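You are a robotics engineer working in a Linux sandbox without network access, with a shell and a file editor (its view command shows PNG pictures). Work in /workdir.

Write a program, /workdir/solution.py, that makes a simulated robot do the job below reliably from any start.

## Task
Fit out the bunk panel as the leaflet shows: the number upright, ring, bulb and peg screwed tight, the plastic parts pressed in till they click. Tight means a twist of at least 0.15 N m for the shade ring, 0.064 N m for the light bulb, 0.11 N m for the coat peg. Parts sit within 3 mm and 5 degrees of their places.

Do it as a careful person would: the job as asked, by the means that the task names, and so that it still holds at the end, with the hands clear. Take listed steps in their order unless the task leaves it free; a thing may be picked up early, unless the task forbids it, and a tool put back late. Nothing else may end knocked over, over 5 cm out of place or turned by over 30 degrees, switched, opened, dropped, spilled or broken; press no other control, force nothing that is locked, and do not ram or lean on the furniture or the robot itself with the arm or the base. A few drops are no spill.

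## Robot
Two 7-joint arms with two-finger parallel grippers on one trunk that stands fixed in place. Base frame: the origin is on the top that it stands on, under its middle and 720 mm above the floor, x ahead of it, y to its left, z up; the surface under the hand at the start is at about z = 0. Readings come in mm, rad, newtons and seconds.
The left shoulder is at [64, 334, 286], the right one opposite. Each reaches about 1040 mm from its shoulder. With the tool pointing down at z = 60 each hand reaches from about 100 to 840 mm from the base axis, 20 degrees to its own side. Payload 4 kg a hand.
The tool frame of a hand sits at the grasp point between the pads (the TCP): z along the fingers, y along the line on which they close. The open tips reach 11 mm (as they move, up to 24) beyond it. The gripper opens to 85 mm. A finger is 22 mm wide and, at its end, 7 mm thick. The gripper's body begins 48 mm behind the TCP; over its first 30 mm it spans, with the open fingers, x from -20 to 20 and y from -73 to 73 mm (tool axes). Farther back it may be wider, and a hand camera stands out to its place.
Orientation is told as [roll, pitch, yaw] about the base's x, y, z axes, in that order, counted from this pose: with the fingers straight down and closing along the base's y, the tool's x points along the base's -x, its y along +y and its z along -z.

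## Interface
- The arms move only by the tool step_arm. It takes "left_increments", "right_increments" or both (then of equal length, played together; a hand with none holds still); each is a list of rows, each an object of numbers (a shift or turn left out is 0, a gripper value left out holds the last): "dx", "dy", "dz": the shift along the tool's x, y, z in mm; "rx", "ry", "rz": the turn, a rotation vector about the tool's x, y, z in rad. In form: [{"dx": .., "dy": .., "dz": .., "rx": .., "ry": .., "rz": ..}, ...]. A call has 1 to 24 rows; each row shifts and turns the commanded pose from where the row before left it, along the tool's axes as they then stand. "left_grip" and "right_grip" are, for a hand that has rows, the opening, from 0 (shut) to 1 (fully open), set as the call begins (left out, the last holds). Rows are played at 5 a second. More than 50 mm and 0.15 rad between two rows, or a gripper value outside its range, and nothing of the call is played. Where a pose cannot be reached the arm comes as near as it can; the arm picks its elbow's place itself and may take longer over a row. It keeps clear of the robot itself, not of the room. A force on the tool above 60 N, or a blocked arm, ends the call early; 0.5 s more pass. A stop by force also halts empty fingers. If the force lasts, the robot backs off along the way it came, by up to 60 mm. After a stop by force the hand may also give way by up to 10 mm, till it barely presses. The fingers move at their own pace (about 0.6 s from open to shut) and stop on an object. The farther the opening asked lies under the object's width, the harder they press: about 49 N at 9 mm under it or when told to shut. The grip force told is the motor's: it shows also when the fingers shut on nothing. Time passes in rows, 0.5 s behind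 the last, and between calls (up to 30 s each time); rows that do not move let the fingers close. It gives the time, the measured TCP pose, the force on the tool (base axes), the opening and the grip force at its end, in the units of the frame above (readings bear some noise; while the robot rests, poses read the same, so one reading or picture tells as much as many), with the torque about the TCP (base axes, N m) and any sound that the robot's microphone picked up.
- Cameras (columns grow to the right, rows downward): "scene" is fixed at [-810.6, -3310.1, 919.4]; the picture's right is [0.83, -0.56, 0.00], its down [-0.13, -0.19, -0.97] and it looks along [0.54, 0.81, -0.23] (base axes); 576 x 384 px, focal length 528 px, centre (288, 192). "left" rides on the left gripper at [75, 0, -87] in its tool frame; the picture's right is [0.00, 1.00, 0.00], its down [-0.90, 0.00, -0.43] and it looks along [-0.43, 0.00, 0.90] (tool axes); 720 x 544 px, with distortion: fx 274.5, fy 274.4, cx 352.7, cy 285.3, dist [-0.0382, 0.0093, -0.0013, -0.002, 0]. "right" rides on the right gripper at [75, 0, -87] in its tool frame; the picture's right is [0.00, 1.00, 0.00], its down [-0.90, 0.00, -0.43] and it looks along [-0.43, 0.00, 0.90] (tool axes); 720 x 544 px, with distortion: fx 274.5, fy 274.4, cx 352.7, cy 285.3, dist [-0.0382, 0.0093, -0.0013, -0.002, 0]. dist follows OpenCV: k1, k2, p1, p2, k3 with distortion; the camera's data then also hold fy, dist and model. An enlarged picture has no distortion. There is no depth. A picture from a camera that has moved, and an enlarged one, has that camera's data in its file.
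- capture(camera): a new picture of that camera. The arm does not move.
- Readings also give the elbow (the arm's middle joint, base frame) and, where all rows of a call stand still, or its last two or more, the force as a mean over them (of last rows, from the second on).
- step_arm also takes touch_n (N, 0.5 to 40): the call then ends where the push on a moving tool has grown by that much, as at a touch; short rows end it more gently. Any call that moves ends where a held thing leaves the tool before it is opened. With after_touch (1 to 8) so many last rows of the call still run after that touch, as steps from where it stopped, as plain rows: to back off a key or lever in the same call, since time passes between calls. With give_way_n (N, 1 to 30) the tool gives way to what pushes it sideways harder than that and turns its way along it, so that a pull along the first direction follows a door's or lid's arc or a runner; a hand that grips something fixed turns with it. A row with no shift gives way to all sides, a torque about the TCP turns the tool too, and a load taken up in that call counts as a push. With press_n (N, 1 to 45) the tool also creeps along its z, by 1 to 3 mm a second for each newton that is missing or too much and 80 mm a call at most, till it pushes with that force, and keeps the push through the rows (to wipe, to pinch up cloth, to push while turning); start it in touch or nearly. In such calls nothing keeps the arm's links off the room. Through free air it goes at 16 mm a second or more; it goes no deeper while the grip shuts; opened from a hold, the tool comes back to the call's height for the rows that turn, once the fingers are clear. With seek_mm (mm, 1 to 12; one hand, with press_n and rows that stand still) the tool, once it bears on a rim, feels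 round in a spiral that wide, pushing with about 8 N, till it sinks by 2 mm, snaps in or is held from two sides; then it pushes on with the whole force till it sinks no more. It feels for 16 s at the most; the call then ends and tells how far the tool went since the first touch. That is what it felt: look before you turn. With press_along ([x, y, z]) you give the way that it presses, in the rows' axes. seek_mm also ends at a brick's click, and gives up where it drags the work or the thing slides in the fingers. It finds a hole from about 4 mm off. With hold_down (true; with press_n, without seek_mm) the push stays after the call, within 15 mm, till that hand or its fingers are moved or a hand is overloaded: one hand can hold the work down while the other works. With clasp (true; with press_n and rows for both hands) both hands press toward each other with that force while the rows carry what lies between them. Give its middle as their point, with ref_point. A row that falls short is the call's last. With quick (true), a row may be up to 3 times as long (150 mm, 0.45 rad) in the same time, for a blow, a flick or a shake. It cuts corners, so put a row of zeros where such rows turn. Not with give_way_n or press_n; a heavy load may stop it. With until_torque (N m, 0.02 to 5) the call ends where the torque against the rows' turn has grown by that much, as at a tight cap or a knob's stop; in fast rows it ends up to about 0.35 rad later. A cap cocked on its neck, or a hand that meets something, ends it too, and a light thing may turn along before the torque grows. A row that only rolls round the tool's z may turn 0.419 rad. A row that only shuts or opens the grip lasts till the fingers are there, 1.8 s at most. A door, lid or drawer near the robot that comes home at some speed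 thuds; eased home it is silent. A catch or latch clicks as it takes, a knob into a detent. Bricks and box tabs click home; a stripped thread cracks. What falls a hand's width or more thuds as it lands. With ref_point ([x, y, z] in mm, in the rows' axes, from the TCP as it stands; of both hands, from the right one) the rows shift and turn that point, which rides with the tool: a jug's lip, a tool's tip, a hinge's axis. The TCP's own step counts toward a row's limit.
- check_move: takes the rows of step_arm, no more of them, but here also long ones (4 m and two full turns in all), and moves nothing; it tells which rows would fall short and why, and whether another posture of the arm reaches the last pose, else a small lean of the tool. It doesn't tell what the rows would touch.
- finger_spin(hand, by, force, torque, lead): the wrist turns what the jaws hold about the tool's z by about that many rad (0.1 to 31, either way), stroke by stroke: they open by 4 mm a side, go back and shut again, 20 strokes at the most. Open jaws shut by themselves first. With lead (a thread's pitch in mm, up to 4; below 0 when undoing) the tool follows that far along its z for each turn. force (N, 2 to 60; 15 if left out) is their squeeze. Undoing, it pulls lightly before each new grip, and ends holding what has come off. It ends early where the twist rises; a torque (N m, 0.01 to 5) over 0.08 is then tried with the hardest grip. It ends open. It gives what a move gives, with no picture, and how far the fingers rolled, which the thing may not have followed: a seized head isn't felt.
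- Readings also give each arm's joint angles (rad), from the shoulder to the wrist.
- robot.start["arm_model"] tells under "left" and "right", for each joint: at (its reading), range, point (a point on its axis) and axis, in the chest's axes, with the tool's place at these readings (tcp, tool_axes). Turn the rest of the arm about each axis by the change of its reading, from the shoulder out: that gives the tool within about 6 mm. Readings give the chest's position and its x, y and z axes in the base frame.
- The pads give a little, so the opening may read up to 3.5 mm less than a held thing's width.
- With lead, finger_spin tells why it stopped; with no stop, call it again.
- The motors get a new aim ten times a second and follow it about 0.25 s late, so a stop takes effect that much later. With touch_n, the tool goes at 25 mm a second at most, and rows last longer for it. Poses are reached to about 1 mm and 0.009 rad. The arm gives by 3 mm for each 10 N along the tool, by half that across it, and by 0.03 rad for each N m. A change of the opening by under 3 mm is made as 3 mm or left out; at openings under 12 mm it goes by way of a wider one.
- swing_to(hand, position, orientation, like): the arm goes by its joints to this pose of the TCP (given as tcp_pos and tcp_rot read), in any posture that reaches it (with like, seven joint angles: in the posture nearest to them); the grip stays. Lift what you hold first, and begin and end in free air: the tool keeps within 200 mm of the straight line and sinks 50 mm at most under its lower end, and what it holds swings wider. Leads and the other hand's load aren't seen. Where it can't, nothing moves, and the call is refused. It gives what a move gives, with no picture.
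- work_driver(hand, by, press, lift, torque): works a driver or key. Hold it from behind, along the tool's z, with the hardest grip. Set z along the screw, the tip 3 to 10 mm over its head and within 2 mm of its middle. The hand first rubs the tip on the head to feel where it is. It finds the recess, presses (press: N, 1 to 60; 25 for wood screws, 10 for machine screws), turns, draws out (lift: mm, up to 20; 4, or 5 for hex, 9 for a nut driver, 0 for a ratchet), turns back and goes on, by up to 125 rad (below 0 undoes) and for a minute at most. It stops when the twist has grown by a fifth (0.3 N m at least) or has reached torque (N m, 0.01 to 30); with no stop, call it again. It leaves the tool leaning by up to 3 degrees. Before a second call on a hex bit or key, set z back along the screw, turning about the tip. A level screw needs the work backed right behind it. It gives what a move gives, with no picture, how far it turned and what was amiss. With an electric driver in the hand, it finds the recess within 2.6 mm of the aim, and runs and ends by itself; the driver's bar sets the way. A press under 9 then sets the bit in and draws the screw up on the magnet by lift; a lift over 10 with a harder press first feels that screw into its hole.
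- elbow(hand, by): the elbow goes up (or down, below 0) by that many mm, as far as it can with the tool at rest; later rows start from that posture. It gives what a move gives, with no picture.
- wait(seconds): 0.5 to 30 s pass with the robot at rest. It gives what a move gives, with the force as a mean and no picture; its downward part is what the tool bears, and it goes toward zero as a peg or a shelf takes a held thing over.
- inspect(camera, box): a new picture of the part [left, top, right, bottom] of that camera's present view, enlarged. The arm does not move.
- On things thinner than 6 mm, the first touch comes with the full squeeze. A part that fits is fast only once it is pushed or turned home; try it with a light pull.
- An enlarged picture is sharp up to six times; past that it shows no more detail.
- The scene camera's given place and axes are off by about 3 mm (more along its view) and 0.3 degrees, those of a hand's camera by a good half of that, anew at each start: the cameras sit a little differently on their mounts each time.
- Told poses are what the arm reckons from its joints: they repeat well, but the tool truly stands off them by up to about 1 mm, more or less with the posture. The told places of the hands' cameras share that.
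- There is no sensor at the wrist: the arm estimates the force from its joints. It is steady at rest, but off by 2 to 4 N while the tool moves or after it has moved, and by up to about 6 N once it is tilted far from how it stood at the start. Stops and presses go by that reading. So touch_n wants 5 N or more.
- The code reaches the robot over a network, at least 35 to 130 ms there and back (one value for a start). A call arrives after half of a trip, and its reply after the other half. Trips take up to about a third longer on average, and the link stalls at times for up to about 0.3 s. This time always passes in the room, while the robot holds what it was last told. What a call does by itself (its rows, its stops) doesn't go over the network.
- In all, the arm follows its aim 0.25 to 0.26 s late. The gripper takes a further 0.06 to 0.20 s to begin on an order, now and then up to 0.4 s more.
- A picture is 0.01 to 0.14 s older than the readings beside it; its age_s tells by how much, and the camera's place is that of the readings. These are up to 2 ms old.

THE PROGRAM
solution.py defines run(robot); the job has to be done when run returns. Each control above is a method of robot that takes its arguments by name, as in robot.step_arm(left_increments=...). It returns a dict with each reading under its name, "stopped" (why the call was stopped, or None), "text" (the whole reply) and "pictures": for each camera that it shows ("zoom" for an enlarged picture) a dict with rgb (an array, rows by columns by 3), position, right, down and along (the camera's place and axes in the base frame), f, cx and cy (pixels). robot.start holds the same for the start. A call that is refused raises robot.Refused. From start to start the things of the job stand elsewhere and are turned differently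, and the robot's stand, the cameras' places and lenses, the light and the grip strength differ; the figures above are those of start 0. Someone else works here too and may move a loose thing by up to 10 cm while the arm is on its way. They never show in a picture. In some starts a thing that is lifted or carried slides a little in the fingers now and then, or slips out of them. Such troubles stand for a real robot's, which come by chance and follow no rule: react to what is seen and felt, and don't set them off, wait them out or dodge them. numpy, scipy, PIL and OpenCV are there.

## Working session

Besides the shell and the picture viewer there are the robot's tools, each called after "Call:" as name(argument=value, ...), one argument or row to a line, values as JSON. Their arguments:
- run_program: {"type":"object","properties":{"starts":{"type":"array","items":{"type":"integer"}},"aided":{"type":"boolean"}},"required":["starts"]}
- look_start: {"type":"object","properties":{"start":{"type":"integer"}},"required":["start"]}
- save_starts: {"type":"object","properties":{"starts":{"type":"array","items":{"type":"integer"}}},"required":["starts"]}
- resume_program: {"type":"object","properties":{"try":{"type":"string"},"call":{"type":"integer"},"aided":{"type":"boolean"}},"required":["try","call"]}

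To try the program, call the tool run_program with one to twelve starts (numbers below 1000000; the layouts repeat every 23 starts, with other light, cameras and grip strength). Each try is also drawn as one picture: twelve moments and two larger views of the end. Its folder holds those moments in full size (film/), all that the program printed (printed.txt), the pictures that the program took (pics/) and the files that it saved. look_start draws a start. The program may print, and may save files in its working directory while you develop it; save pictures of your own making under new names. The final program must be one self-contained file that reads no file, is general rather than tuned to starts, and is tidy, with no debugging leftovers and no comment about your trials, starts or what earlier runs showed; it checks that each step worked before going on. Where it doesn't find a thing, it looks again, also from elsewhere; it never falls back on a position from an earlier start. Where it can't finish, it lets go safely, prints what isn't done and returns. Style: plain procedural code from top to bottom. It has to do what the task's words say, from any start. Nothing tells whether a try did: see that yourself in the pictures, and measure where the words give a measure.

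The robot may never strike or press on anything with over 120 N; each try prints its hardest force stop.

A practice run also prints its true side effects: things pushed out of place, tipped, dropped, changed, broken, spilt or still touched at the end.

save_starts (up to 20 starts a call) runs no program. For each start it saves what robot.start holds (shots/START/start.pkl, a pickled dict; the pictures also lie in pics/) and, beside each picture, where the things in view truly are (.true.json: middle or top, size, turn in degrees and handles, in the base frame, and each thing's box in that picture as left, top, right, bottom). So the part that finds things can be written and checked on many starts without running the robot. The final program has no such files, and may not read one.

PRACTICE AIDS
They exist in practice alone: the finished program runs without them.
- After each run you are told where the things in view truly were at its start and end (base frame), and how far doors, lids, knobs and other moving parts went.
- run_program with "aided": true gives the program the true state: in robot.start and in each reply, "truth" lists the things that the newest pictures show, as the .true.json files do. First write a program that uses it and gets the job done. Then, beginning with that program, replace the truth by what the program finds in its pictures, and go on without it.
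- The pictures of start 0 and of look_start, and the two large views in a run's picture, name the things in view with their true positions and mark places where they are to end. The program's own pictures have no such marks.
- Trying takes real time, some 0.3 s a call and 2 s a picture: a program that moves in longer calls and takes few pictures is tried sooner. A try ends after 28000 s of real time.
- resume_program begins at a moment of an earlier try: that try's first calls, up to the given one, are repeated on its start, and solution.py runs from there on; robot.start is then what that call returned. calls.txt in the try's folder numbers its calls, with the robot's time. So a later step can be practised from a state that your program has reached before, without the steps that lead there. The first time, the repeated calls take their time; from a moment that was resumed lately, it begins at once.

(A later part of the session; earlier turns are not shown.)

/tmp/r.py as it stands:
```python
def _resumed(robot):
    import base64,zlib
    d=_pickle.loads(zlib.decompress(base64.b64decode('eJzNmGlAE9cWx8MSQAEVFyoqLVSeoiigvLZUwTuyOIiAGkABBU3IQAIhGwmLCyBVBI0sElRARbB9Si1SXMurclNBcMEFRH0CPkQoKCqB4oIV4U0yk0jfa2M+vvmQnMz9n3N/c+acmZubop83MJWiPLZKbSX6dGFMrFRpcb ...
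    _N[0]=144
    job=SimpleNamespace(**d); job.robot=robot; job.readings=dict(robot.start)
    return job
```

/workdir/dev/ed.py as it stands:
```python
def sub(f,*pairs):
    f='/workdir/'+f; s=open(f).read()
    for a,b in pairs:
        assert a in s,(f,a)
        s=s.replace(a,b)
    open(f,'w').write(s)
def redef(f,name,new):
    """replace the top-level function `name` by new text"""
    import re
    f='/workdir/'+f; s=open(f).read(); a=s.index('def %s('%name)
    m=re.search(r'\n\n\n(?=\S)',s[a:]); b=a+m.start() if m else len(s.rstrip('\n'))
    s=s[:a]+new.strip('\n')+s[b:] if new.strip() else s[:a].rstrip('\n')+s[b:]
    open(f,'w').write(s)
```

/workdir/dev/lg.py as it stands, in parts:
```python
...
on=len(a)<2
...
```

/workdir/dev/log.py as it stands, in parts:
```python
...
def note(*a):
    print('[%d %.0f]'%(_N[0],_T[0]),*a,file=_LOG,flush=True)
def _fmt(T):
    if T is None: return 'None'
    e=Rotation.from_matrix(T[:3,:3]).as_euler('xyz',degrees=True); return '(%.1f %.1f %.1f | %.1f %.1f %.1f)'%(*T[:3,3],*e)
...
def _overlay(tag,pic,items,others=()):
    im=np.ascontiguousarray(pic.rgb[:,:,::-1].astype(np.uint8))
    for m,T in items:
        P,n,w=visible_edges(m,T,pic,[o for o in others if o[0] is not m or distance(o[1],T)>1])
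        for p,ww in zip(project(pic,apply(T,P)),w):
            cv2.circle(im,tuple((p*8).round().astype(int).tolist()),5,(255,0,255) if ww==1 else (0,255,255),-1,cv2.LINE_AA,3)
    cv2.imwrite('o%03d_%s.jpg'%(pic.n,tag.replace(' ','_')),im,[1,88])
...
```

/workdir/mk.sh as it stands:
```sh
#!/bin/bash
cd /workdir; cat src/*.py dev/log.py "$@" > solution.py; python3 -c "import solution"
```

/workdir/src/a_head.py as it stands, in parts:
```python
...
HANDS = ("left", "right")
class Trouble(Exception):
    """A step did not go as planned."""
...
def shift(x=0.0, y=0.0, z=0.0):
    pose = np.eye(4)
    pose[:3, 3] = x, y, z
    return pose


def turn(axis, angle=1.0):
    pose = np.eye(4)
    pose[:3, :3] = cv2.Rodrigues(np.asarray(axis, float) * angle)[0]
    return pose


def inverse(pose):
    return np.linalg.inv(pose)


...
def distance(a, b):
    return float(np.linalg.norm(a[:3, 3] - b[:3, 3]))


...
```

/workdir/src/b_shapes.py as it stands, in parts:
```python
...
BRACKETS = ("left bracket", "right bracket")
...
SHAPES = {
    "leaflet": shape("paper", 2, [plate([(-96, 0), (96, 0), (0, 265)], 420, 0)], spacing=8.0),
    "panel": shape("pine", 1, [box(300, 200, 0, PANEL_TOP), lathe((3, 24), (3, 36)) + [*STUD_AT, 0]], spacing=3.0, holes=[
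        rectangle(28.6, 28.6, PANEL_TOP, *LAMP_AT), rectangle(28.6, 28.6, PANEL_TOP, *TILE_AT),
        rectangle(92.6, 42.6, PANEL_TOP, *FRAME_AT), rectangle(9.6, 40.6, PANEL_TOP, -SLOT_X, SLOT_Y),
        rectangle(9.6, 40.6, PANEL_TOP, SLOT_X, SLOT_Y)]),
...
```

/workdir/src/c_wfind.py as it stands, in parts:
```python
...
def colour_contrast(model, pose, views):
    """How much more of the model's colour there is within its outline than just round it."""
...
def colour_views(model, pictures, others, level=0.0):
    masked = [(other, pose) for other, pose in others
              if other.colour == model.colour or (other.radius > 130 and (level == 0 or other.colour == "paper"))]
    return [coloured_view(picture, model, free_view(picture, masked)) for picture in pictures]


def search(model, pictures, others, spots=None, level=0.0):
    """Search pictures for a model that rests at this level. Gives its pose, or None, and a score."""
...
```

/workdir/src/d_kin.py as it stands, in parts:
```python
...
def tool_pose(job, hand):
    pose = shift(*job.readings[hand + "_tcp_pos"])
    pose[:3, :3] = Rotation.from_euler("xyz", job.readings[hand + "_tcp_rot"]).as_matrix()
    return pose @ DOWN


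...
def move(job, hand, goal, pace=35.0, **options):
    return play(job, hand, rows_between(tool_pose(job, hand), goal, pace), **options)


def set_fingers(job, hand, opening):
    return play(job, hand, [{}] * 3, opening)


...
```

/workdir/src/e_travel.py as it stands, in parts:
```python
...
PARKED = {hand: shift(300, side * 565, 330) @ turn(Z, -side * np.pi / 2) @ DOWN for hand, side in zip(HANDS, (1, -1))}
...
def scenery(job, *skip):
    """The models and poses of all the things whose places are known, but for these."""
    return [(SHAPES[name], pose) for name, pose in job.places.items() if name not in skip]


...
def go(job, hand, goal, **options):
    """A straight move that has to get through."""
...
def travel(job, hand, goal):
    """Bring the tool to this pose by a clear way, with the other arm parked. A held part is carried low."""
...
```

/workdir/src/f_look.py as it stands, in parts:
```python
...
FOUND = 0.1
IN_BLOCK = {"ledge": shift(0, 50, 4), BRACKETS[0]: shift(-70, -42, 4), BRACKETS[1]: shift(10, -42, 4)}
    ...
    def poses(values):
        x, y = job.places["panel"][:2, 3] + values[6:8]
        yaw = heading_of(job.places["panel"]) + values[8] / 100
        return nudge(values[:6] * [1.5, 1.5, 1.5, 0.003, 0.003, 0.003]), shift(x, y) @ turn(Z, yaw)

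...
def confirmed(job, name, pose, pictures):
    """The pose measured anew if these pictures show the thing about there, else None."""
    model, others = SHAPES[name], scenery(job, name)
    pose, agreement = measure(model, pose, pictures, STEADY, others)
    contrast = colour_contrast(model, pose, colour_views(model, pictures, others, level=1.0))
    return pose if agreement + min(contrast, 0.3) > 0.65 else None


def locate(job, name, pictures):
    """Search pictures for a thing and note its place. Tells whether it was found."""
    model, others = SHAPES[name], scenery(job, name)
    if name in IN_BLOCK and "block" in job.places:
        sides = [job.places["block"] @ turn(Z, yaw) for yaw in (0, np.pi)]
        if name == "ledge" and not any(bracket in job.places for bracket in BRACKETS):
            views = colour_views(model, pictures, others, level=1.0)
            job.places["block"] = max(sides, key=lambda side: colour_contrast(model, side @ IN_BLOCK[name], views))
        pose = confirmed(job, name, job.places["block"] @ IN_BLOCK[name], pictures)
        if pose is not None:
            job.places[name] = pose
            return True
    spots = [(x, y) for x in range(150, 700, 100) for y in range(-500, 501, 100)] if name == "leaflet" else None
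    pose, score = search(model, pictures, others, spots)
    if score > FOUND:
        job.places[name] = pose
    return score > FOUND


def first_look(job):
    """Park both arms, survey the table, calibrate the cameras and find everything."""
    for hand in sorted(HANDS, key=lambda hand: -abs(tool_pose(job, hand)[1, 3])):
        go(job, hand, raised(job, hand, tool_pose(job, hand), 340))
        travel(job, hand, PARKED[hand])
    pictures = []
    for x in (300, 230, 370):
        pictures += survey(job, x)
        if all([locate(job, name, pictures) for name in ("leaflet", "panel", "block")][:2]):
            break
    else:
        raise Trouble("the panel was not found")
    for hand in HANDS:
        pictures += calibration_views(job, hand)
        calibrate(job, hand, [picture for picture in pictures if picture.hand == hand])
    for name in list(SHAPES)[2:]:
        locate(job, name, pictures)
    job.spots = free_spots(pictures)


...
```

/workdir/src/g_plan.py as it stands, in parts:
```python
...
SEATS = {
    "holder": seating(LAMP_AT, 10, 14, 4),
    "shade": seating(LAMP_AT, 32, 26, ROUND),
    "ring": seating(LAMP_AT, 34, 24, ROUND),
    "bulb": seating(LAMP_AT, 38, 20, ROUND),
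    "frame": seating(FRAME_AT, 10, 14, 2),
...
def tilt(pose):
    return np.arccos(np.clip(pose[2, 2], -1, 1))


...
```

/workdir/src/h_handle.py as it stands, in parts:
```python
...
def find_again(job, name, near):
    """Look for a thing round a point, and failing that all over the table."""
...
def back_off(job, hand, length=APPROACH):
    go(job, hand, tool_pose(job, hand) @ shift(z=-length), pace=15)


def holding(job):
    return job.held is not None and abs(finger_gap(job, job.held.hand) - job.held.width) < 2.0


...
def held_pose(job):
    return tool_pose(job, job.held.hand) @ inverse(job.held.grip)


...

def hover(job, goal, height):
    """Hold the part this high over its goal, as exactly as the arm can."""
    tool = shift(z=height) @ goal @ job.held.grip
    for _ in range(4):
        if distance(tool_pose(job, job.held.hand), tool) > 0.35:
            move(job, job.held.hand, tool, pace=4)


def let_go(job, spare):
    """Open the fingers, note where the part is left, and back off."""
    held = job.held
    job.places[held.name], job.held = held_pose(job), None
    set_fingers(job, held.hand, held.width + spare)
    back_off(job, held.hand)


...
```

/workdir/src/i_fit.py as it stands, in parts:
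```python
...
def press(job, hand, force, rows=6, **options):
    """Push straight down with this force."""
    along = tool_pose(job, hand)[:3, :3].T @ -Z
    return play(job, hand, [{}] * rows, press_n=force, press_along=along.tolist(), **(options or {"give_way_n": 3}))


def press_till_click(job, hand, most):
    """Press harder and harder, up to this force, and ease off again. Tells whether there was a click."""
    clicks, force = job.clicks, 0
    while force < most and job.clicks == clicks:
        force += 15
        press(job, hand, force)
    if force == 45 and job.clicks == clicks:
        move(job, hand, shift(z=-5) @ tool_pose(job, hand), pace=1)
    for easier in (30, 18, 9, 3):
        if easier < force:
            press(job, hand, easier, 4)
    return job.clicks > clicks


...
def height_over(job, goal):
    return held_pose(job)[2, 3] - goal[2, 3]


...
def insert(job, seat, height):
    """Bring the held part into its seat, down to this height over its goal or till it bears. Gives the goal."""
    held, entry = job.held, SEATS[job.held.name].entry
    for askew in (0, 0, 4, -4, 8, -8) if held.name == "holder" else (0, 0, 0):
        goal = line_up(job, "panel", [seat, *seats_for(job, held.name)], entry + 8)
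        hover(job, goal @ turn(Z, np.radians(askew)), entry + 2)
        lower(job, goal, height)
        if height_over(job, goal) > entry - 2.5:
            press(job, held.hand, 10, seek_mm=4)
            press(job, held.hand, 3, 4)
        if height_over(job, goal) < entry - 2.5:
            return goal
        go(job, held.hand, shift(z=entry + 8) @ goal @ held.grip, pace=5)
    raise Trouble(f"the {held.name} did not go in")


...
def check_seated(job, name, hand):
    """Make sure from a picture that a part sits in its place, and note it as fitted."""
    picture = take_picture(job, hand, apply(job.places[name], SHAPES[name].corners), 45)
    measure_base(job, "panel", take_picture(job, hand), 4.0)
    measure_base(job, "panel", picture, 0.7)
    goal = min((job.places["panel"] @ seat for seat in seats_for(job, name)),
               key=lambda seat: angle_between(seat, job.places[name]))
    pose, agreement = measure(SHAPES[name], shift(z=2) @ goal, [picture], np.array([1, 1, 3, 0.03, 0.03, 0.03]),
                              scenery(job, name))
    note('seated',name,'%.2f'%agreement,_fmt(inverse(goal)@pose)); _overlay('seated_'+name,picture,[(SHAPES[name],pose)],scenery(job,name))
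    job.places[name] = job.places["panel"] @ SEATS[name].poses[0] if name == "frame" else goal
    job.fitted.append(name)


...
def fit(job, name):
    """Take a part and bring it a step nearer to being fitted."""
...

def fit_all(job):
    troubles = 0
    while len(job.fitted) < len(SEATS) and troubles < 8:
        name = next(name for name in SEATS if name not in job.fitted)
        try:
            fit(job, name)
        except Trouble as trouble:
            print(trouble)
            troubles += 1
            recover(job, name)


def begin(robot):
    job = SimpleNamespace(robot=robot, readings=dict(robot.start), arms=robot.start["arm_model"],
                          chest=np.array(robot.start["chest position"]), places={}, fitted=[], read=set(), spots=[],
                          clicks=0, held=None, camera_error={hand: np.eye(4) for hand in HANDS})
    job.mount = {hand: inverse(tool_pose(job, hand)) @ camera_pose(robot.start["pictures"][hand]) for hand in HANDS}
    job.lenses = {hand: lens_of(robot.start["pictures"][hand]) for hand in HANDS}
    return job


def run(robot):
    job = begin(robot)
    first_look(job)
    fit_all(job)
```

```bash
cd /workdir; cat dev/log.py; cat dev/lg.py; cat dev/resume.py; cat dev/e10.py; cat dev/ed.py; cat dev/t_geo.py; ls dev runs
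```

```text
# ================= development only
import time as _time, traceback as _tb, pickle as _pickle, os as _os
_LOG=open('log.txt','w'); _N=[0]; _K=[0]; _T=[0.0]
def note(*a):
    print('[%d %.0f]'%(_N[0],_T[0]),*a,file=_LOG,flush=True)
def _fmt(T):
    if T is None: return 'None'
    e=Rotation.from_matrix(T[:3,:3]).as_euler('xyz',degrees=True); return '(%.1f %.1f %.1f | %.1f %.1f %.1f)'%(*T[:3,3],*e)
_call=call
def call(job,control,**k):
    _N[0]+=1
    hand=k.get('hand') or ('left' if 'left_increments' in k else 'right')
    opts={a:(round(b,3) if isinstance(b,float) else b) for a,b in k.items() if not a.endswith('increments') and a not in('hand','position','orientation','like','press_along')}
    try: r=_call(job,control,**k)
    except Exception as e:
        note('  REFUSED',control,opts,e); raise
    _T[0]=r['time']
    extra={a:b for a,b in r.items() if not a.startswith(('left','right','chest')) and a not in('text','time','pictures','stopped','truth') and b}
    rel=''
    if job.held is not None and 'panel' in job.places: rel=' part'+_fmt(inverse(job.places['panel'])@held_pose(job))
    quiet=control=='swing_to' or not opts
    note('    .' if quiet and not r['stopped'] and not extra else '   ',control,hand[0],len(k.get(hand+'_increments',[])),opts,'->',r[hand+'_tcp_pos'],'F',r[hand+'_wrist_force'],'M',r[hand+'_torque'],'gap',r[hand+'_finger_gap'],r[hand+'_grip_force'],rel,(r['stopped'] or '')[:100].replace('the force on the tool changed by as much as was asked','touch').split(';')[0],{a:b for a,b in extra.items() if not a.startswith('stopped')} or '')
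    if control=='finger_spin' or 'seek_mm' in k or 'sound' in r['text'] or 'click' in r['text']:
        note('      TEXT',' | '.join(l for l in r['text'].split('\n') if not l.startswith(('left_','right_','chest','time'))))
    return r
_take_picture=take_picture
def take_picture(job,hand,*a,**k):
    _N[0]+=1; p=_take_picture(job,hand,*a,**k); p.n=_N[0]; note('    . picture',hand[0],'f %.0f'%p.f); return p
def _overlay(tag,pic,items,others=()):
    im=np.ascontiguousarray(pic.rgb[:,:,::-1].astype(np.uint8))
    for m,T in items:
        P,n,w=visible_edges(m,T,pic,[o for o in others if o[0] is not m or distance(o[1],T)>1])
        for p,ww in zip(project(pic,apply(T,P)),w):
            cv2.circle(im,tuple((p*8).round().astype(int).tolist()),5,(255,0,255) if ww==1 else (0,255,255),-1,cv2.LINE_AA,3)
    cv2.imwrite('o%03d_%s.jpg'%(pic.n,tag.replace(' ','_')),im,[1,88])
_measure=measure; _LAST=[0]
def measure(*a,**k):
    r=_measure(*a,**k); _LAST[0]=max(_LAST[0],r[1]); return r
def _traced(name,after=None,before=None):
    f=globals()[name]
    def g(job,*a,**k):
        t=_time.process_time(); _LAST[0]=0
        b=before(job,*a) if before else None
        try: r=f(job,*a,**k)
        except Trouble as e:
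            note(name,'TROUBLE',e); raise
        if after: note(name,after(job,r,b,*a),'cpu %.1f'%(_time.process_time()-t))
        return r
    globals()[name]=g
def _plan(job,r,b,name,pose):
    if r is None: return name+' None'
    g=base_pose(job,r.base)@r.seat
    return '%s %s cost %.1f open %.0f lean %.0f/%.0f base %s from %s to %s'%(name,r.hand,r.cost,r.opening,np.degrees(lean_of(pose@r.grip)),np.degrees(lean_of(g@r.grip)),r.base,_fmt(pose),_fmt(g))
for _f in ('take','line_up','set_down','seat_part','recover','travel'): _traced(_f,None)
_traced('look_from_aside',lambda job,r,b,name:'%s %s %s'%(name,name in job.read,_fmt(job.places[name])))
_pf=plan_fitting
_traced('plan_staging',_plan)
def _seen(job,r,b,name,pic):
    _overlay('seen_'+name,pic,[(SHAPES[name],job.places[name])],scenery(job,name))
    return '%s %s agree %.2f %s -> %s'%(name,r,_LAST[0],_fmt(b),_fmt(job.places[name]))
_traced('seen_again',_seen,lambda job,name,pic:job.places[name])
def _held(job,r,b,pic):
    _overlay('held_'+job.held.name,pic,[(SHAPES[job.held.name],held_pose(job))],scenery(job))
    return '%s agree %.2f change in tool %s'%(job.held.name,_LAST[0],_fmt(shift(*(inverse(job.held.grip)-inverse(b))[:3,3])@turn(Z,0)@_rot(inverse(job.held.grip)@b)))
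def _rot(T):
    T=T.copy(); T[:3,3]=0; return T
_traced('measure_held',_held,lambda job,pic:job.held.grip)
def _base(job,r,b,base,pic,slack):
    h=[(SHAPES[job.held.name],held_pose(job))] if job.held else []
    _overlay('base_'+(job.held.name if h else ''),pic,h+[(assembly(job) if base=='panel' else SHAPES[base],job.places[base])],h+scenery(job,base,*(job.fitted if base=='panel' else [])))
    return '%s agree %.2f change %s'%(base,_LAST[0],_fmt(inverse(b)@job.places[base]))
_traced('measure_base',_base,lambda job,base,pic,slack:job.places[base])
_traced('approach',lambda job,r,b,name:_plan(job,r,b,name,job.places[name]))
_traced('find_again',lambda job,r,b,name,near:name+_fmt(job.places[name]))
_traced('first_look',lambda job,r,b:'\n'+'\n'.join('   %s %s'%(k,_fmt(v)) for k,v in job.places.items())+'\n'+str({h:_fmt(e) for h,e in job.camera_error.items()})+' missing %s'%[k for k in SHAPES if k not in job.places])
def _save(job,tag):
    d={k:v for k,v in vars(job).items() if k not in('robot','readings')}
    _pickle.dump(d,open('job_%03d_%s.pkl'%(_N[0],tag.replace(' ','_')),'wb'))
_fit=fit
def fit(job,name):
    note('=====',name); _save(job,name); return _fit(job,name)
_run=run
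def run(robot):
    try: _run(robot)
    except Exception: note(_tb.format_exc()); print(_tb.format_exc().strip().split('\n')[-1])
def _lw(job,r,b,hand,goal,spheres,margin):
    if r is None: return 'None'
    return '%d poses z %s'%(len(r),' '.join('%.0f'%p[2,3] for p in r[::max(1,len(r)//8)]))
_traced('low_way',_lw)
import sys,re
v='-v' in sys.argv; vv='-vv' in sys.argv; a=[x for x in sys.argv[1:] if not x.startswith('-')]
on=len(a)<2
for l in open('/workdir/runs/%s/log.txt'%a[0]):
    l=l.rstrip(); m=re.match(r'\[(\d+) (\d+)\] (.*)',l)
    n=int(m.group(1)) if m else None
    def hit(x): return (n is not None and n>=int(x)) if x.isdigit() else '===== '+x in l
    if len(a)>1 and not on and hit(a[1]): on=True
    elif len(a)>2 and on and hit(a[2]): break
    if not on: continue
    if not m:
        if re.match(r'\S*(Error|Trouble|Refused)',l) or 'missing [' in l and 'missing []' not in l: print(l[-200:])
        elif l.startswith('  File') and v: print(l[20:])
        continue
    t=m.group(3); t=re.sub(r"'stops so far': \d+,? ?",'',t).replace('{}','').replace("'",'').replace('step_arm ','').replace(', give_way_n: 3','')
    t=re.sub(r'stopped in row (\d+) \(\w+ hand\):',r'@\1',t); t=re.sub(r' cpu [0-4]\.\d','',t); t=re.sub(r'-0\.0\b','0',t); t=re.sub(r'(?<=\d)\.0\b','',t)
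    t=t.replace('the twist at the wrist rose to the torque asked for','TIGHT').replace('change in tool ','').replace('measure_','').replace('agree ','a')
    call='->' in t and ' F [' in t
    if 'TEXT' in t or ' picture ' in t: continue
    if call:
        key='@' in t or 'heard' in t or 'finger_spin' in t
        if not (vv or key or (v and ('press_n' in t or 'touch_n' in t))): continue
        if not vv: t=re.sub(r' M \[[^\]]*\]','',t)
        if 'part(' in t and not vv: t=re.sub(r'-> \[[^\]]*\]','',t)
    elif 'seen_again' in t and not (v or vv): t=re.sub(r'\([^)]*\) -> ','',t)
    print(m.group(1),m.group(2)+'s' if '=====' in t else '',re.sub(' +',' ',t).replace(', ',',')[:240])
"""usage: resume.py jobpickle -> prints python source that defines _resumed(robot)"""
import sys,base64,zlib
b=base64.b64encode(zlib.compress(open(sys.argv[1],'rb').read())).decode()
n=int(sys.argv[1].split('job_')[1][:3])
print('''
def _resumed(robot):
    import base64,zlib
    d=_pickle.loads(zlib.decompress(base64.b64decode(%r)))
    _N[0]=%d
    job=SimpleNamespace(**d); job.robot=robot; job.readings=dict(robot.start)
    return job
'''%(b,n))
def _run(robot):
    job=_resumed(robot); job.clicks=0
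    job.places['left bracket']=job.places['block']@IN_BLOCK['left bracket']
    job.places.pop('peg')
    find_again(job,'peg',np.array([462.,461,0]))
    a,b=BRACKETS; SEATS[a],SEATS[b]=SEATS[b],SEATS[a]
    global CLICKING; CLICKING=CLICKING+BRACKETS+('ledge',)
    for k in ('cover','peg'): SEATS.pop(k)
    global press_on_top; _p=press_on_top
    press_on_top=lambda job,hand,name: True if name in BRACKETS else _p(job,hand,name) or name=='ledge'
    fit_all(job)
def sub(f,*pairs):
    f='/workdir/'+f; s=open(f).read()
    for a,b in pairs:
        assert a in s,(f,a)
        s=s.replace(a,b)
    open(f,'w').write(s)
def redef(f,name,new):
    """replace the top-level function `name` by new text"""
    import re
    f='/workdir/'+f; s=open(f).read(); a=s.index('def %s('%name)
    m=re.search(r'\n\n\n(?=\S)',s[a:]); b=a+m.start() if m else len(s.rstrip('\n'))
    s=s[:a]+new.strip('\n')+s[b:] if new.strip() else s[:a].rstrip('\n')+s[b:]
    open(f,'w').write(s)
exec(open('/workdir/dev/tv.py').read())
np.set_printoptions(precision=2,suppress=True,linewidth=200)
def run_job(d,which=-1):
    return pickle.load(open(sorted(glob.glob(d+'/job_*.pkl'))[which],'rb'))
def pic_hands(d):
    import re
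    return {int(m.group(1)):('left' if m.group(2)=='l' else 'right') for m in (re.match(r'\[(\d+) \d+\] +\. picture (.)',l) for l in open(d+'/log.txt')) if m}
def run_pic(d,n,gap=85.2,J=None):
    H=pic_hands(d); J=J or run_job(d,0); fs=sorted(glob.glob(d+'/pics/*_zoom.png'))
    f=fs[len(fs)-len(H)+list(H).index(n)]; h=H[n]
    p=loadpic(f,gap,J['camera_error'][h]); p.hand=h; p.tool=p.told@inverse(J['mount'][h]); return p
dev:
base.py
e1.py
e10.py
e11.py
e2.py
e3.py
e4.py
e5.py
e7.py
e8.py
e9.py
ed.py
lg.py
lg.sh
log.py
mont.py
rect.py
resume.py
t_cal.py
t_col.py
t_dbg.py
t_err.py
t_face.py
t_find.py
t_fit.py
t_geo.py
t_low.py
t_map.py
t_mask.py
t_mast.py
t_par.py
t_plan.py
t_plug.py
t_thick.py
t_tri.py
tv.py

runs:
003_start0
004_start0
005_start0
006_start7
007_start23
007_start24
008_start25
008_start27
008_start29
008_start30
008_start33
008_start35
008_start36
008_start38
008_start41
008_start42
008_start44
008_start45
009_start0
009_start3
010_start0
011_start0
012_start13
012_start7
013_start13
013_start3
014_start3
015_start3
016_start3
017_start3
018_start3
019_start3
```

View /workdir/start0/pics/000_scene.png

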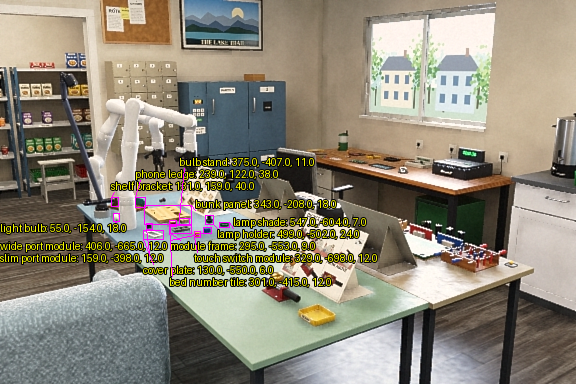

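```bash
cd /workdir; cat > /tmp/ed1.py <<'EOF'
exec(open('/workdir/dev/ed.py').read())
redef('src/h_handle.py','hover','''
def hover(job, goal, height):
    """Hold the part this high over its goal, as exactly as the arm can."""
    tool = shift(z=height) @ goal @ job.held.grip
    for slack in (0.2, 1.2):
        if distance(tool_pose(job, job.held.hand), tool) > slack:
            move(job, job.held.hand, tool, pace=4)
''')
sub('src/i_fit.py',('shift(z=-5) @ tool_pose(job, hand), pace=1)','shift(z=-3) @ tool_pose(job, hand), pace=1)'),
('''        if height_over(job, goal) > entry - 2.5:
            press(job, held.hand, 10, seek_mm=4)
''','''        if height_over(job, goal) > entry - 2.5:
            press(job, held.hand, 12)
            if height_over(job, goal) > entry - 2.5:
                press(job, held.hand, 10, seek_mm=4)
'''),
('''    note('seated',name,'%.2f'%agreement,_fmt(inverse(goal)@pose)); _overlay('seated_'+name,picture,[(SHAPES[name],pose)],scenery(job,name))
''','''    if agreement < 0.5 or distance(pose, goal) > 2.8 or tilt(pose) > 0.08:
        raise Trouble(f"the {name} does not sit in its place")
'''))
redef('src/i_fit.py','recover','''
def free_hand(job):
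    """Put back what is held, or note that it is gone, and leave the hand clear."""
    held = job.held
    if holding(job):
        go(job, held.hand, shift(z=40) @ tool_pose(job, held.hand), pace=8)
        travel(job, held.hand, shift(z=30) @ held.origin @ held.grip)
        move(job, held.hand, shift(z=-10) @ held.origin @ held.grip, pace=2.5, touch_n=6)
        let_go(job, 12)
    else:
        job.places[held.name], job.held = held_pose(job), None
        set_fingers(job, held.hand, held.width + 12)
        back_off(job, held.hand)


def recover(job, name):
    """After a trouble, empty the hand and see where the part is."""
    if job.held is not None:
        name = job.held.name
        free_hand(job)
    find_again(job, name, job.places[name][:3, 3] if name in job.places else None)
''')
redef('src/i_fit.py','fit_all','''
def fit_all(job):
    """Fit the parts in the leaflet's order. Stops at one that won't go on."""
    goes, troubled = dict.fromkeys(SEATS, 0), False
    while len(job.fitted) < len(SEATS):
        name = next(name for name in SEATS if name not in job.fitted)
        goes[name] += 1
        if goes[name] > 10:
            return
        try:
            if troubled:
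                recover(job, name)
            troubled = False
            fit(job, name)
        except (Trouble, job.robot.Refused) as trouble:
            print(f"Trying again: {trouble}.")
            troubled = True


def finish(job):
    """Let go, take the hands clear and tell what is left to do."""
    try:
        if job.held is not None:
            free_hand(job)
        for hand in HANDS:
            travel(job, hand, PARKED[hand])
    except (Trouble, job.robot.Refused) as trouble:
        print(f"The arms are not parked: {trouble}.")
    left = [name for name in SEATS if name not in job.fitted]
    print("Not fitted: " + ", ".join(left) + "." if left else "All parts are fitted.")
''')
redef('src/i_fit.py','run','''
def run(robot):
    job = begin(robot)
    try:
        first_look(job)
        fit_all(job)
    except (Trouble, robot.Refused) as trouble:
        print(f"Stopped: {trouble}.")
    finish(job)
''')
sub('src/f_look.py',('''    for name in list(SHAPES)[2:]:
        locate(job, name, pictures)
''','''    if locate(job, "block", pictures):
        stock_block(job, pictures)
    for name in SHAPES:
        if name not in job.places:
            locate(job, name, pictures)
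'''))
redef('src/f_look.py','locate','''
def locate(job, name, pictures):
    """Search pictures for a thing and note its place. Tells whether it was found."""
    pose = None
    if name in IN_BLOCK and "block" in job.places:
        pose = confirmed(job, name, job.places["block"] @ IN_BLOCK[name], pictures)
    if pose is None:
        spots = list(product(range(150, 700, 100), range(-500, 501, 100))) if name == "leaflet" else None
        pose, score = search(SHAPES[name], pictures, scenery(job, name), spots)
        if score < FOUND:
            return False
    job.places[name] = pose
    return True


def stock_block(job, pictures):
    """See which way round the block stands, and note the parts in its slots."""
    views = colour_views(SHAPES["ledge"], pictures, scenery(job), level=1.0)
    job.places["block"] = max((job.places["block"] @ turn(Z, yaw) for yaw in (0, np.pi)),
                              key=lambda side: colour_contrast(SHAPES["ledge"], side @ IN_BLOCK["ledge"], views))
    for name, slot in IN_BLOCK.items():
        pose = confirmed(job, name, job.places["block"] @ slot, pictures)
        job.places[name] = job.places["block"] @ slot if pose is None else pose
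''')
EOF
python3 /tmp/ed1.py
cat >> dev/log.py <<'EOF'
_POSE=[None]
_measure2=measure
def measure(*a,**k):
    r=_measure2(*a,**k); _POSE[0]=(r,a); return r
_check_seated=check_seated
def check_seated(job,name,hand):
    try: return _check_seated(job,name,hand)
    finally:
        (pose,ag),a=_POSE[0]
        if a[0] is SHAPES[name]:
            note('seated',name,'%.2f'%ag,_fmt(inverse(shift(z=-2)@a[1])@pose)); _overlay('seated_'+name,a[2][0],[(SHAPES[name],pose)],scenery(job,name))
_print=print
def print(*a,**k):
    if 'file' not in k: note('PRINT',*a)
    _print(*a,**k)
EOF
cat > dev/e12.py <<'EOF'
def _run(robot):
    job=_resumed(robot); job.clicks=0
    for k in ('blue module','black module','cover','peg','tile')+BRACKETS+('ledge',): SEATS.pop(k)
    global seats_for; _s=seats_for
    def seats_for(job,name):
        return SEATS[name].poses[:1] if name=='frame' else _s(job,name)
    fit_all(job); finish(job)
EOF
python3 dev/resume.py runs/013_start3/job_084_ring.pkl > /tmp/r.py; ./mk.sh /tmp/r.py dev/e12.py; python3 dev/lg.py 019_start3 | grep -E "approach|seated|=====" | head -20; grep -i -E "frame|panel" summ.txt | head -8; sed -n 1,30p runs/019_start3/printed.txt; ls runs/019_start3 | grep -v "^o[0-9]"
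```

```text
151 532s ===== frame
154  approach frame left cost 2.5 open 20 lean 0/0 base panel from (164.6 -27.5 0.5 | -0.1 0.1 58.9) to (342 126.1 10 | -0.1 0.1 89.1)
168  seated frame 0.85 (0.1 -0.2 1.7 | -0.4 -0.1 0)
168 558s ===== orange module
184  approach orange module left cost 4.9 open 48 lean 30/60 base None from (260.1 20.5 12.8 | 65.5 89.9 -38) to (220 -60 0 | 0 0 -120)
198 616s ===== orange module
205  approach orange module right cost 3.4 open 48 lean 0/0 base panel from (219.4 -59.1 0.3 | 0 0 -119.8) to (343.3 156.3 14.4 | 0.1 0 -90.8)
229 666s ===== frame
232  approach frame right cost 2.9 open 20 lean 0/0 base panel from (341.9 127.9 10.6 | 0.2 -0.1 89.1) to (341.4 127.8 10.4 | 0.2 0 -90.8)
267  seated frame 0.89 (-0.4 -0.1 0.6 | -0.5 0.3 0.1)
267 733s ===== orange module
269  approach orange module right cost 3.4 open 48 lean 0/0 base panel from (219.3 -58.3 0.2 | 0.1 0 -120.1) to (342.4 157 13.7 | 0.1 0.1 -90.9)
292  seated orange module 0.82 (-0.3 0.1 1.1 | 0.3 -0.2 -0.3)
292 765s ===== blue module
300  approach blue module right cost 5.2 open 48 lean 30/60 base None from (546.5 -83.5 12 | -6.8 89.9 -24.6) to (460 -120 0 | 0 0 90)
315 809s ===== blue module
324  approach blue module left cost 3.4 open 48 lean 0/0 base panel from (460.9 -121 1.2 | -0.1 0 90.5) to (341.9 128 13.6 | -0.1 -0.2 89.1)
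347  seated blue module 0.92 (-0.1 -0.1 0.5 | 0.2 0.2 0.1)
347 861s ===== black module
355  approach black module right cost 4.8 open 48 lean 30/60 base None from (316.5 -118.8 11.7 | -93.1 89.9 60.5) to (400 -120 0 | 0 0 120)
bunk panel
module frame
the fingers missed the black module
calls.txt
film
film.png
job_151_frame.pkl
job_168_orange_module.pkl
job_198_orange_module.pkl
job_229_frame.pkl
job_267_orange_module.pkl
job_292_blue_module.pkl
job_315_blue_module.pkl
job_347_black_module.pkl
job_363_black_module.pkl
job_387_black_module.pkl
job_418_tile.pkl
job_442_left_bracket.pkl
job_470_right_bracket.pkl
job_493_ledge.pkl
log.txt
pics
printed.txt
solution.py
```

Call:
resume_program(
  try="013_start3",
  call=84,
)

```text
start 3: the program ran to its end; ended at 697 s after 166 calls; force stops 0; side effects: none; picture: runs/020_start3/film.png
truly, at the start (base frame, mm): bunk panel middle [295.0, 200.0, 18.0], turned -90.0 degrees; lamp shade middle [406.0, -305.0, 7.0], turned -67.0 degrees; shelf bracket middle [194.0, 495.0, 40.0], turned -80.0 degrees; phone ledge middle [281.0, 521.0, 38.0], turned -80.0 degrees; lamp holder middle [501.0, -215.0, 24.0], turned 163.0 degrees; shade ring middle [517.0, 590.0, 11.0], turned -102.0 degrees; module frame middle [164.0, -27.0, 9.0], turned 59.0 degrees; touch switch module middle [256.0, 7.0, 12.0], turned 55.0 degrees; wide port module middle [561.0, -89.0, 12.0], turned -28.0 degrees; slim port module middle [303.0, -112.0, 12.0], turned -34.0 degrees; cover plate middle [97.0, -172.0, 6.0], turned 46.0 degrees; bed number tile middle [323.0, -195.0, 12.0], turned 21.0 degrees; coat peg middle [462.0, 461.0, 14.0], turned 164.0 degrees; bulb stand middle [375.0, -7.0, 11.0], turned -90.0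 degrees; leaflet middle [571.0, 187.0, 133.0], turned -94.0 degrees; slotted block middle [232.0, 512.0, 9.0], turned -80.0 degrees
truly, at the end (base frame, mm): bunk panel middle [295.0, 200.0, 18.0], turned -90.0 degrees; lamp shade middle [341.0, 298.0, 39.0], turned -7.0 degrees; shelf bracket middle [194.0, 495.0, 40.0], turned -80.0 degrees; phone ledge middle [281.0, 521.0, 38.0], turned -80.0 degrees; shade ring middle [341.0, 298.0, 45.0], turned -131.0 degrees; light bulb middle [341.0, 298.0, 76.0], turned -79.0 degrees; module frame middle [343.0, 128.0, 19.0], turned -90.0 degrees; touch switch module middle [343.0, 157.0, 29.0], turned -90.0 degrees; wide port module middle [561.0, -89.0, 12.0], turned -28.0 degrees; slim port module middle [303.0, -112.0, 12.0], turned -34.0 degrees; cover plate middle [97.0, -172.0, 6.0], turned 46.0 degrees; bed number tile middle [323.0, -195.0, 12.0], turned 21.0 degrees; coat peg middle [462.0, 461.0, 14.0], turned 164.0 degrees; slotted block middle [232.0, 512.0, 9.0], turned -80.0 degrees
All parts are fitted.
```

```bash
cd /workdir; python3 dev/lg.py 020_start3 | grep -vE "^[0-9]+ +(base|held|low_way|seen_again|plan_staging)" | cut -c1-200; python3 dev/lg.py 020_start3 200 -v | grep -E "press_n|touch" | cut -c1-200 | tail -24
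```

```text
84 0s ===== ring
90  approach ring left cost 4.7 open 53 lean 0/0 base panel from (517.3 590.9 1 | 0 -0.1 2.8) to (340.5 296.3 33.6 | 0 0 -15)
100   l 12 {touch_n: 7} F [-1.6,0.2,1.1] gap 36 52 part(-97.9 46.2 40.6 | 0 0.1 74.8) @11 touch 
103   finger_spin l 0 {by: 20,force: 20,torque: 0.25,lead: 2} -> [341.6,298,72.2] F [-1.2,-0.2,0.4] gap 53.2 0.1 {fingers rolled: 16.755,strokes: 6}
104   finger_spin l 0 {by: 20,force: 20,torque: 0.25,lead: 2} -> [341.4,298.1,72] F [-1.5,-0.5,0] gap 52.4 0 TIGHT {fingers rolled: 2.077,strokes: 3}
108  seated ring 0.90 (0.1 0.3 0.3 | 0.3 -0.7 0.3)
108 341s ===== bulb
114  approach bulb right cost 3.8 open 61 lean 11/60 base stand from (148.1 113.1 6.1 | 0 71 159.7) to (375.1 -6.3 4.1 | 0 -0.1 120.1)
124   r 10 {touch_n: 6} F [-2.7,-0.1,0.6] gap 44 19.8 part(206.1 79.5 4.1 | 0 0.1 -149.6) @10 touch 
126 382s ===== bulb
131  approach bulb right cost 2.9 open 61 lean 0/0 base panel from (374 -4.4 5 | 0 -0.1 120.1) to (341.3 298.5 38.4 | 0 0 135)
141   r 11 {touch_n: 7} F [-0.5,-1.3,1.7] gap 44 20.8 part(-98 46 46.2 | 0.3 0 -134.9) @9 touch 
144   finger_spin r 0 {by: 20,force: 20,torque: 0.1,lead: 2.8} -> [340.9,298.8,96.1] F [-1,-0.2,1.2] gap 64.4 0 {fingers rolled: 15.359,strokes: 6}
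145   finger_spin r 0 {by: 20,force: 20,torque: 0.1,lead: 2.8} -> [341.1,299.1,95.6] F [0.3,-0.7,-0.4] gap 64.4 0 TIGHT {fingers rolled: 3.368,strokes: 4}
149  seated bulb 0.93 (0.3 -0.5 1.3 | 0.3 0.3 0)
149 510s ===== frame
157  approach frame left cost 3 open 20 lean 0/0 base panel from (164.4 -27.5 0.2 | 0 0.1 58.9) to (341.9 128.8 9.2 | 0.1 0.3 -90.1)
172  seated frame 0.88 (0.3 -0.2 1.6 | -0.3 0.1 0.2)
172 550s ===== orange module
181  look_from_aside orange module True (260 21.5 12.3 | -150.6 89.9 105.9)
187  approach orange module left cost 5.3 open 48 lean 30/60 base None from (260.3 20.1 12.6 | 62.8 89.9 -40.7) to (460 -120 0 | 0 0 0)
200 612s ===== orange module
207  approach orange module right cost 3.3 open 48 lean 0/0 base panel from (460.2 -120 0.1 | 0 -0.1 -0.1) to (343.3 157.3 14.3 | -0.1 0.1 90.1)
218   r 5 {touch_n: 7} F [-2.2,-1,0.8] gap 32 51.6 part(42.6 48.4 23.6 | -0.1 0 -179.8) @5 touch 
224   r 9 {touch_n: 7} -> [342.1,113.3,52.2] F [-1.4,0.1,1.3] gap 0 41.4 @8 touch 
227   r 6 {press_n: 45} -> [341.5,113,50.3] F [-1.8,-0.1,42.1] gap 0 41.9 {heard: snap,}
236   r 9 {touch_n: 7} -> [342.7,157.6,76.9] F [-0.4,-1.3,2] gap 0 35 @8 touch 
238   r 6 {press_n: 30} -> [342.5,157.8,67.8] F [-2.1,-5.1,28.5] gap 0 41.8 {heard: snap,}
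245  seated orange module 0.84 (0.1 0 1.3 | 0.1 0.7 0.2)
250  PRINT All parts are fitted.
209   r 12 {touch_n: 9} -> [460,-120.2,42.3] F [-1.6,0.5,0.3] gap 48.4 0.2 
218   r 5 {touch_n: 7} F [-2.2,-1,0.8] gap 32 51.6 part(42.6 48.4 23.6 | -0.1 0 -179.8) @5 touch 
224   r 9 {touch_n: 7} -> [342.1,113.3,52.2] F [-1.4,0.1,1.3] gap 0 41.4 @8 touch 
225   r 6 {press_n: 15} -> [342.2,113.8,51.8] F [-1.8,-1.7,14.5] gap 0 42.2 
226   r 6 {press_n: 30} -> [341.9,113.7,51.2] F [-2.1,-3,29.3] gap 0 41.6 
227   r 6 {press_n: 45} -> [341.5,113,50.3] F [-1.8,-0.1,42.1] gap 0 41.9 {heard: snap,}
228   r 4 {press_n: 30} -> [341.6,113.1,50.4] F [-0.3,2.8,30] gap 0 42.3 
229   r 4 {press_n: 18} -> [341.6,113.2,50.6] F [1.9,4.7,17.9] gap 0 41.8 
230   r 4 {press_n: 9} -> [341.4,112.8,50.7] F [1.1,4.2,10.1] gap 0 41.3 
231   r 4 {press_n: 3} -> [340.2,111.2,50.8] F [-1.1,1.5,3.1] gap 0 42.1 
236   r 9 {touch_n: 7} -> [342.7,157.6,76.9] F [-0.4,-1.3,2] gap 0 35 @8 touch 
237   r 6 {press_n: 15} -> [343.5,157.9,73.4] F [-1.4,-4.1,14.2] gap 0 34.5 
238   r 6 {press_n: 30} -> [342.5,157.8,67.8] F [-2.1,-5.1,28.5] gap 0 41.8 {heard: snap,}
239   r 4 {press_n: 18} -> [342.5,157.7,67.8] F [0.5,1.1,17.5] gap 0 41.8 
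240   r 4 {press_n: 9} -> [342.5,157.7,67.9] F [2.9,3.2,9.1] gap 0 41.8 
241   r 4 {press_n: 3} -> [341.3,156.1,68.1] F [1.6,2.3,3.3] gap 0 42.1 
```

```bash
cd /workdir; ./mk.sh
```

```text
(no output)
```

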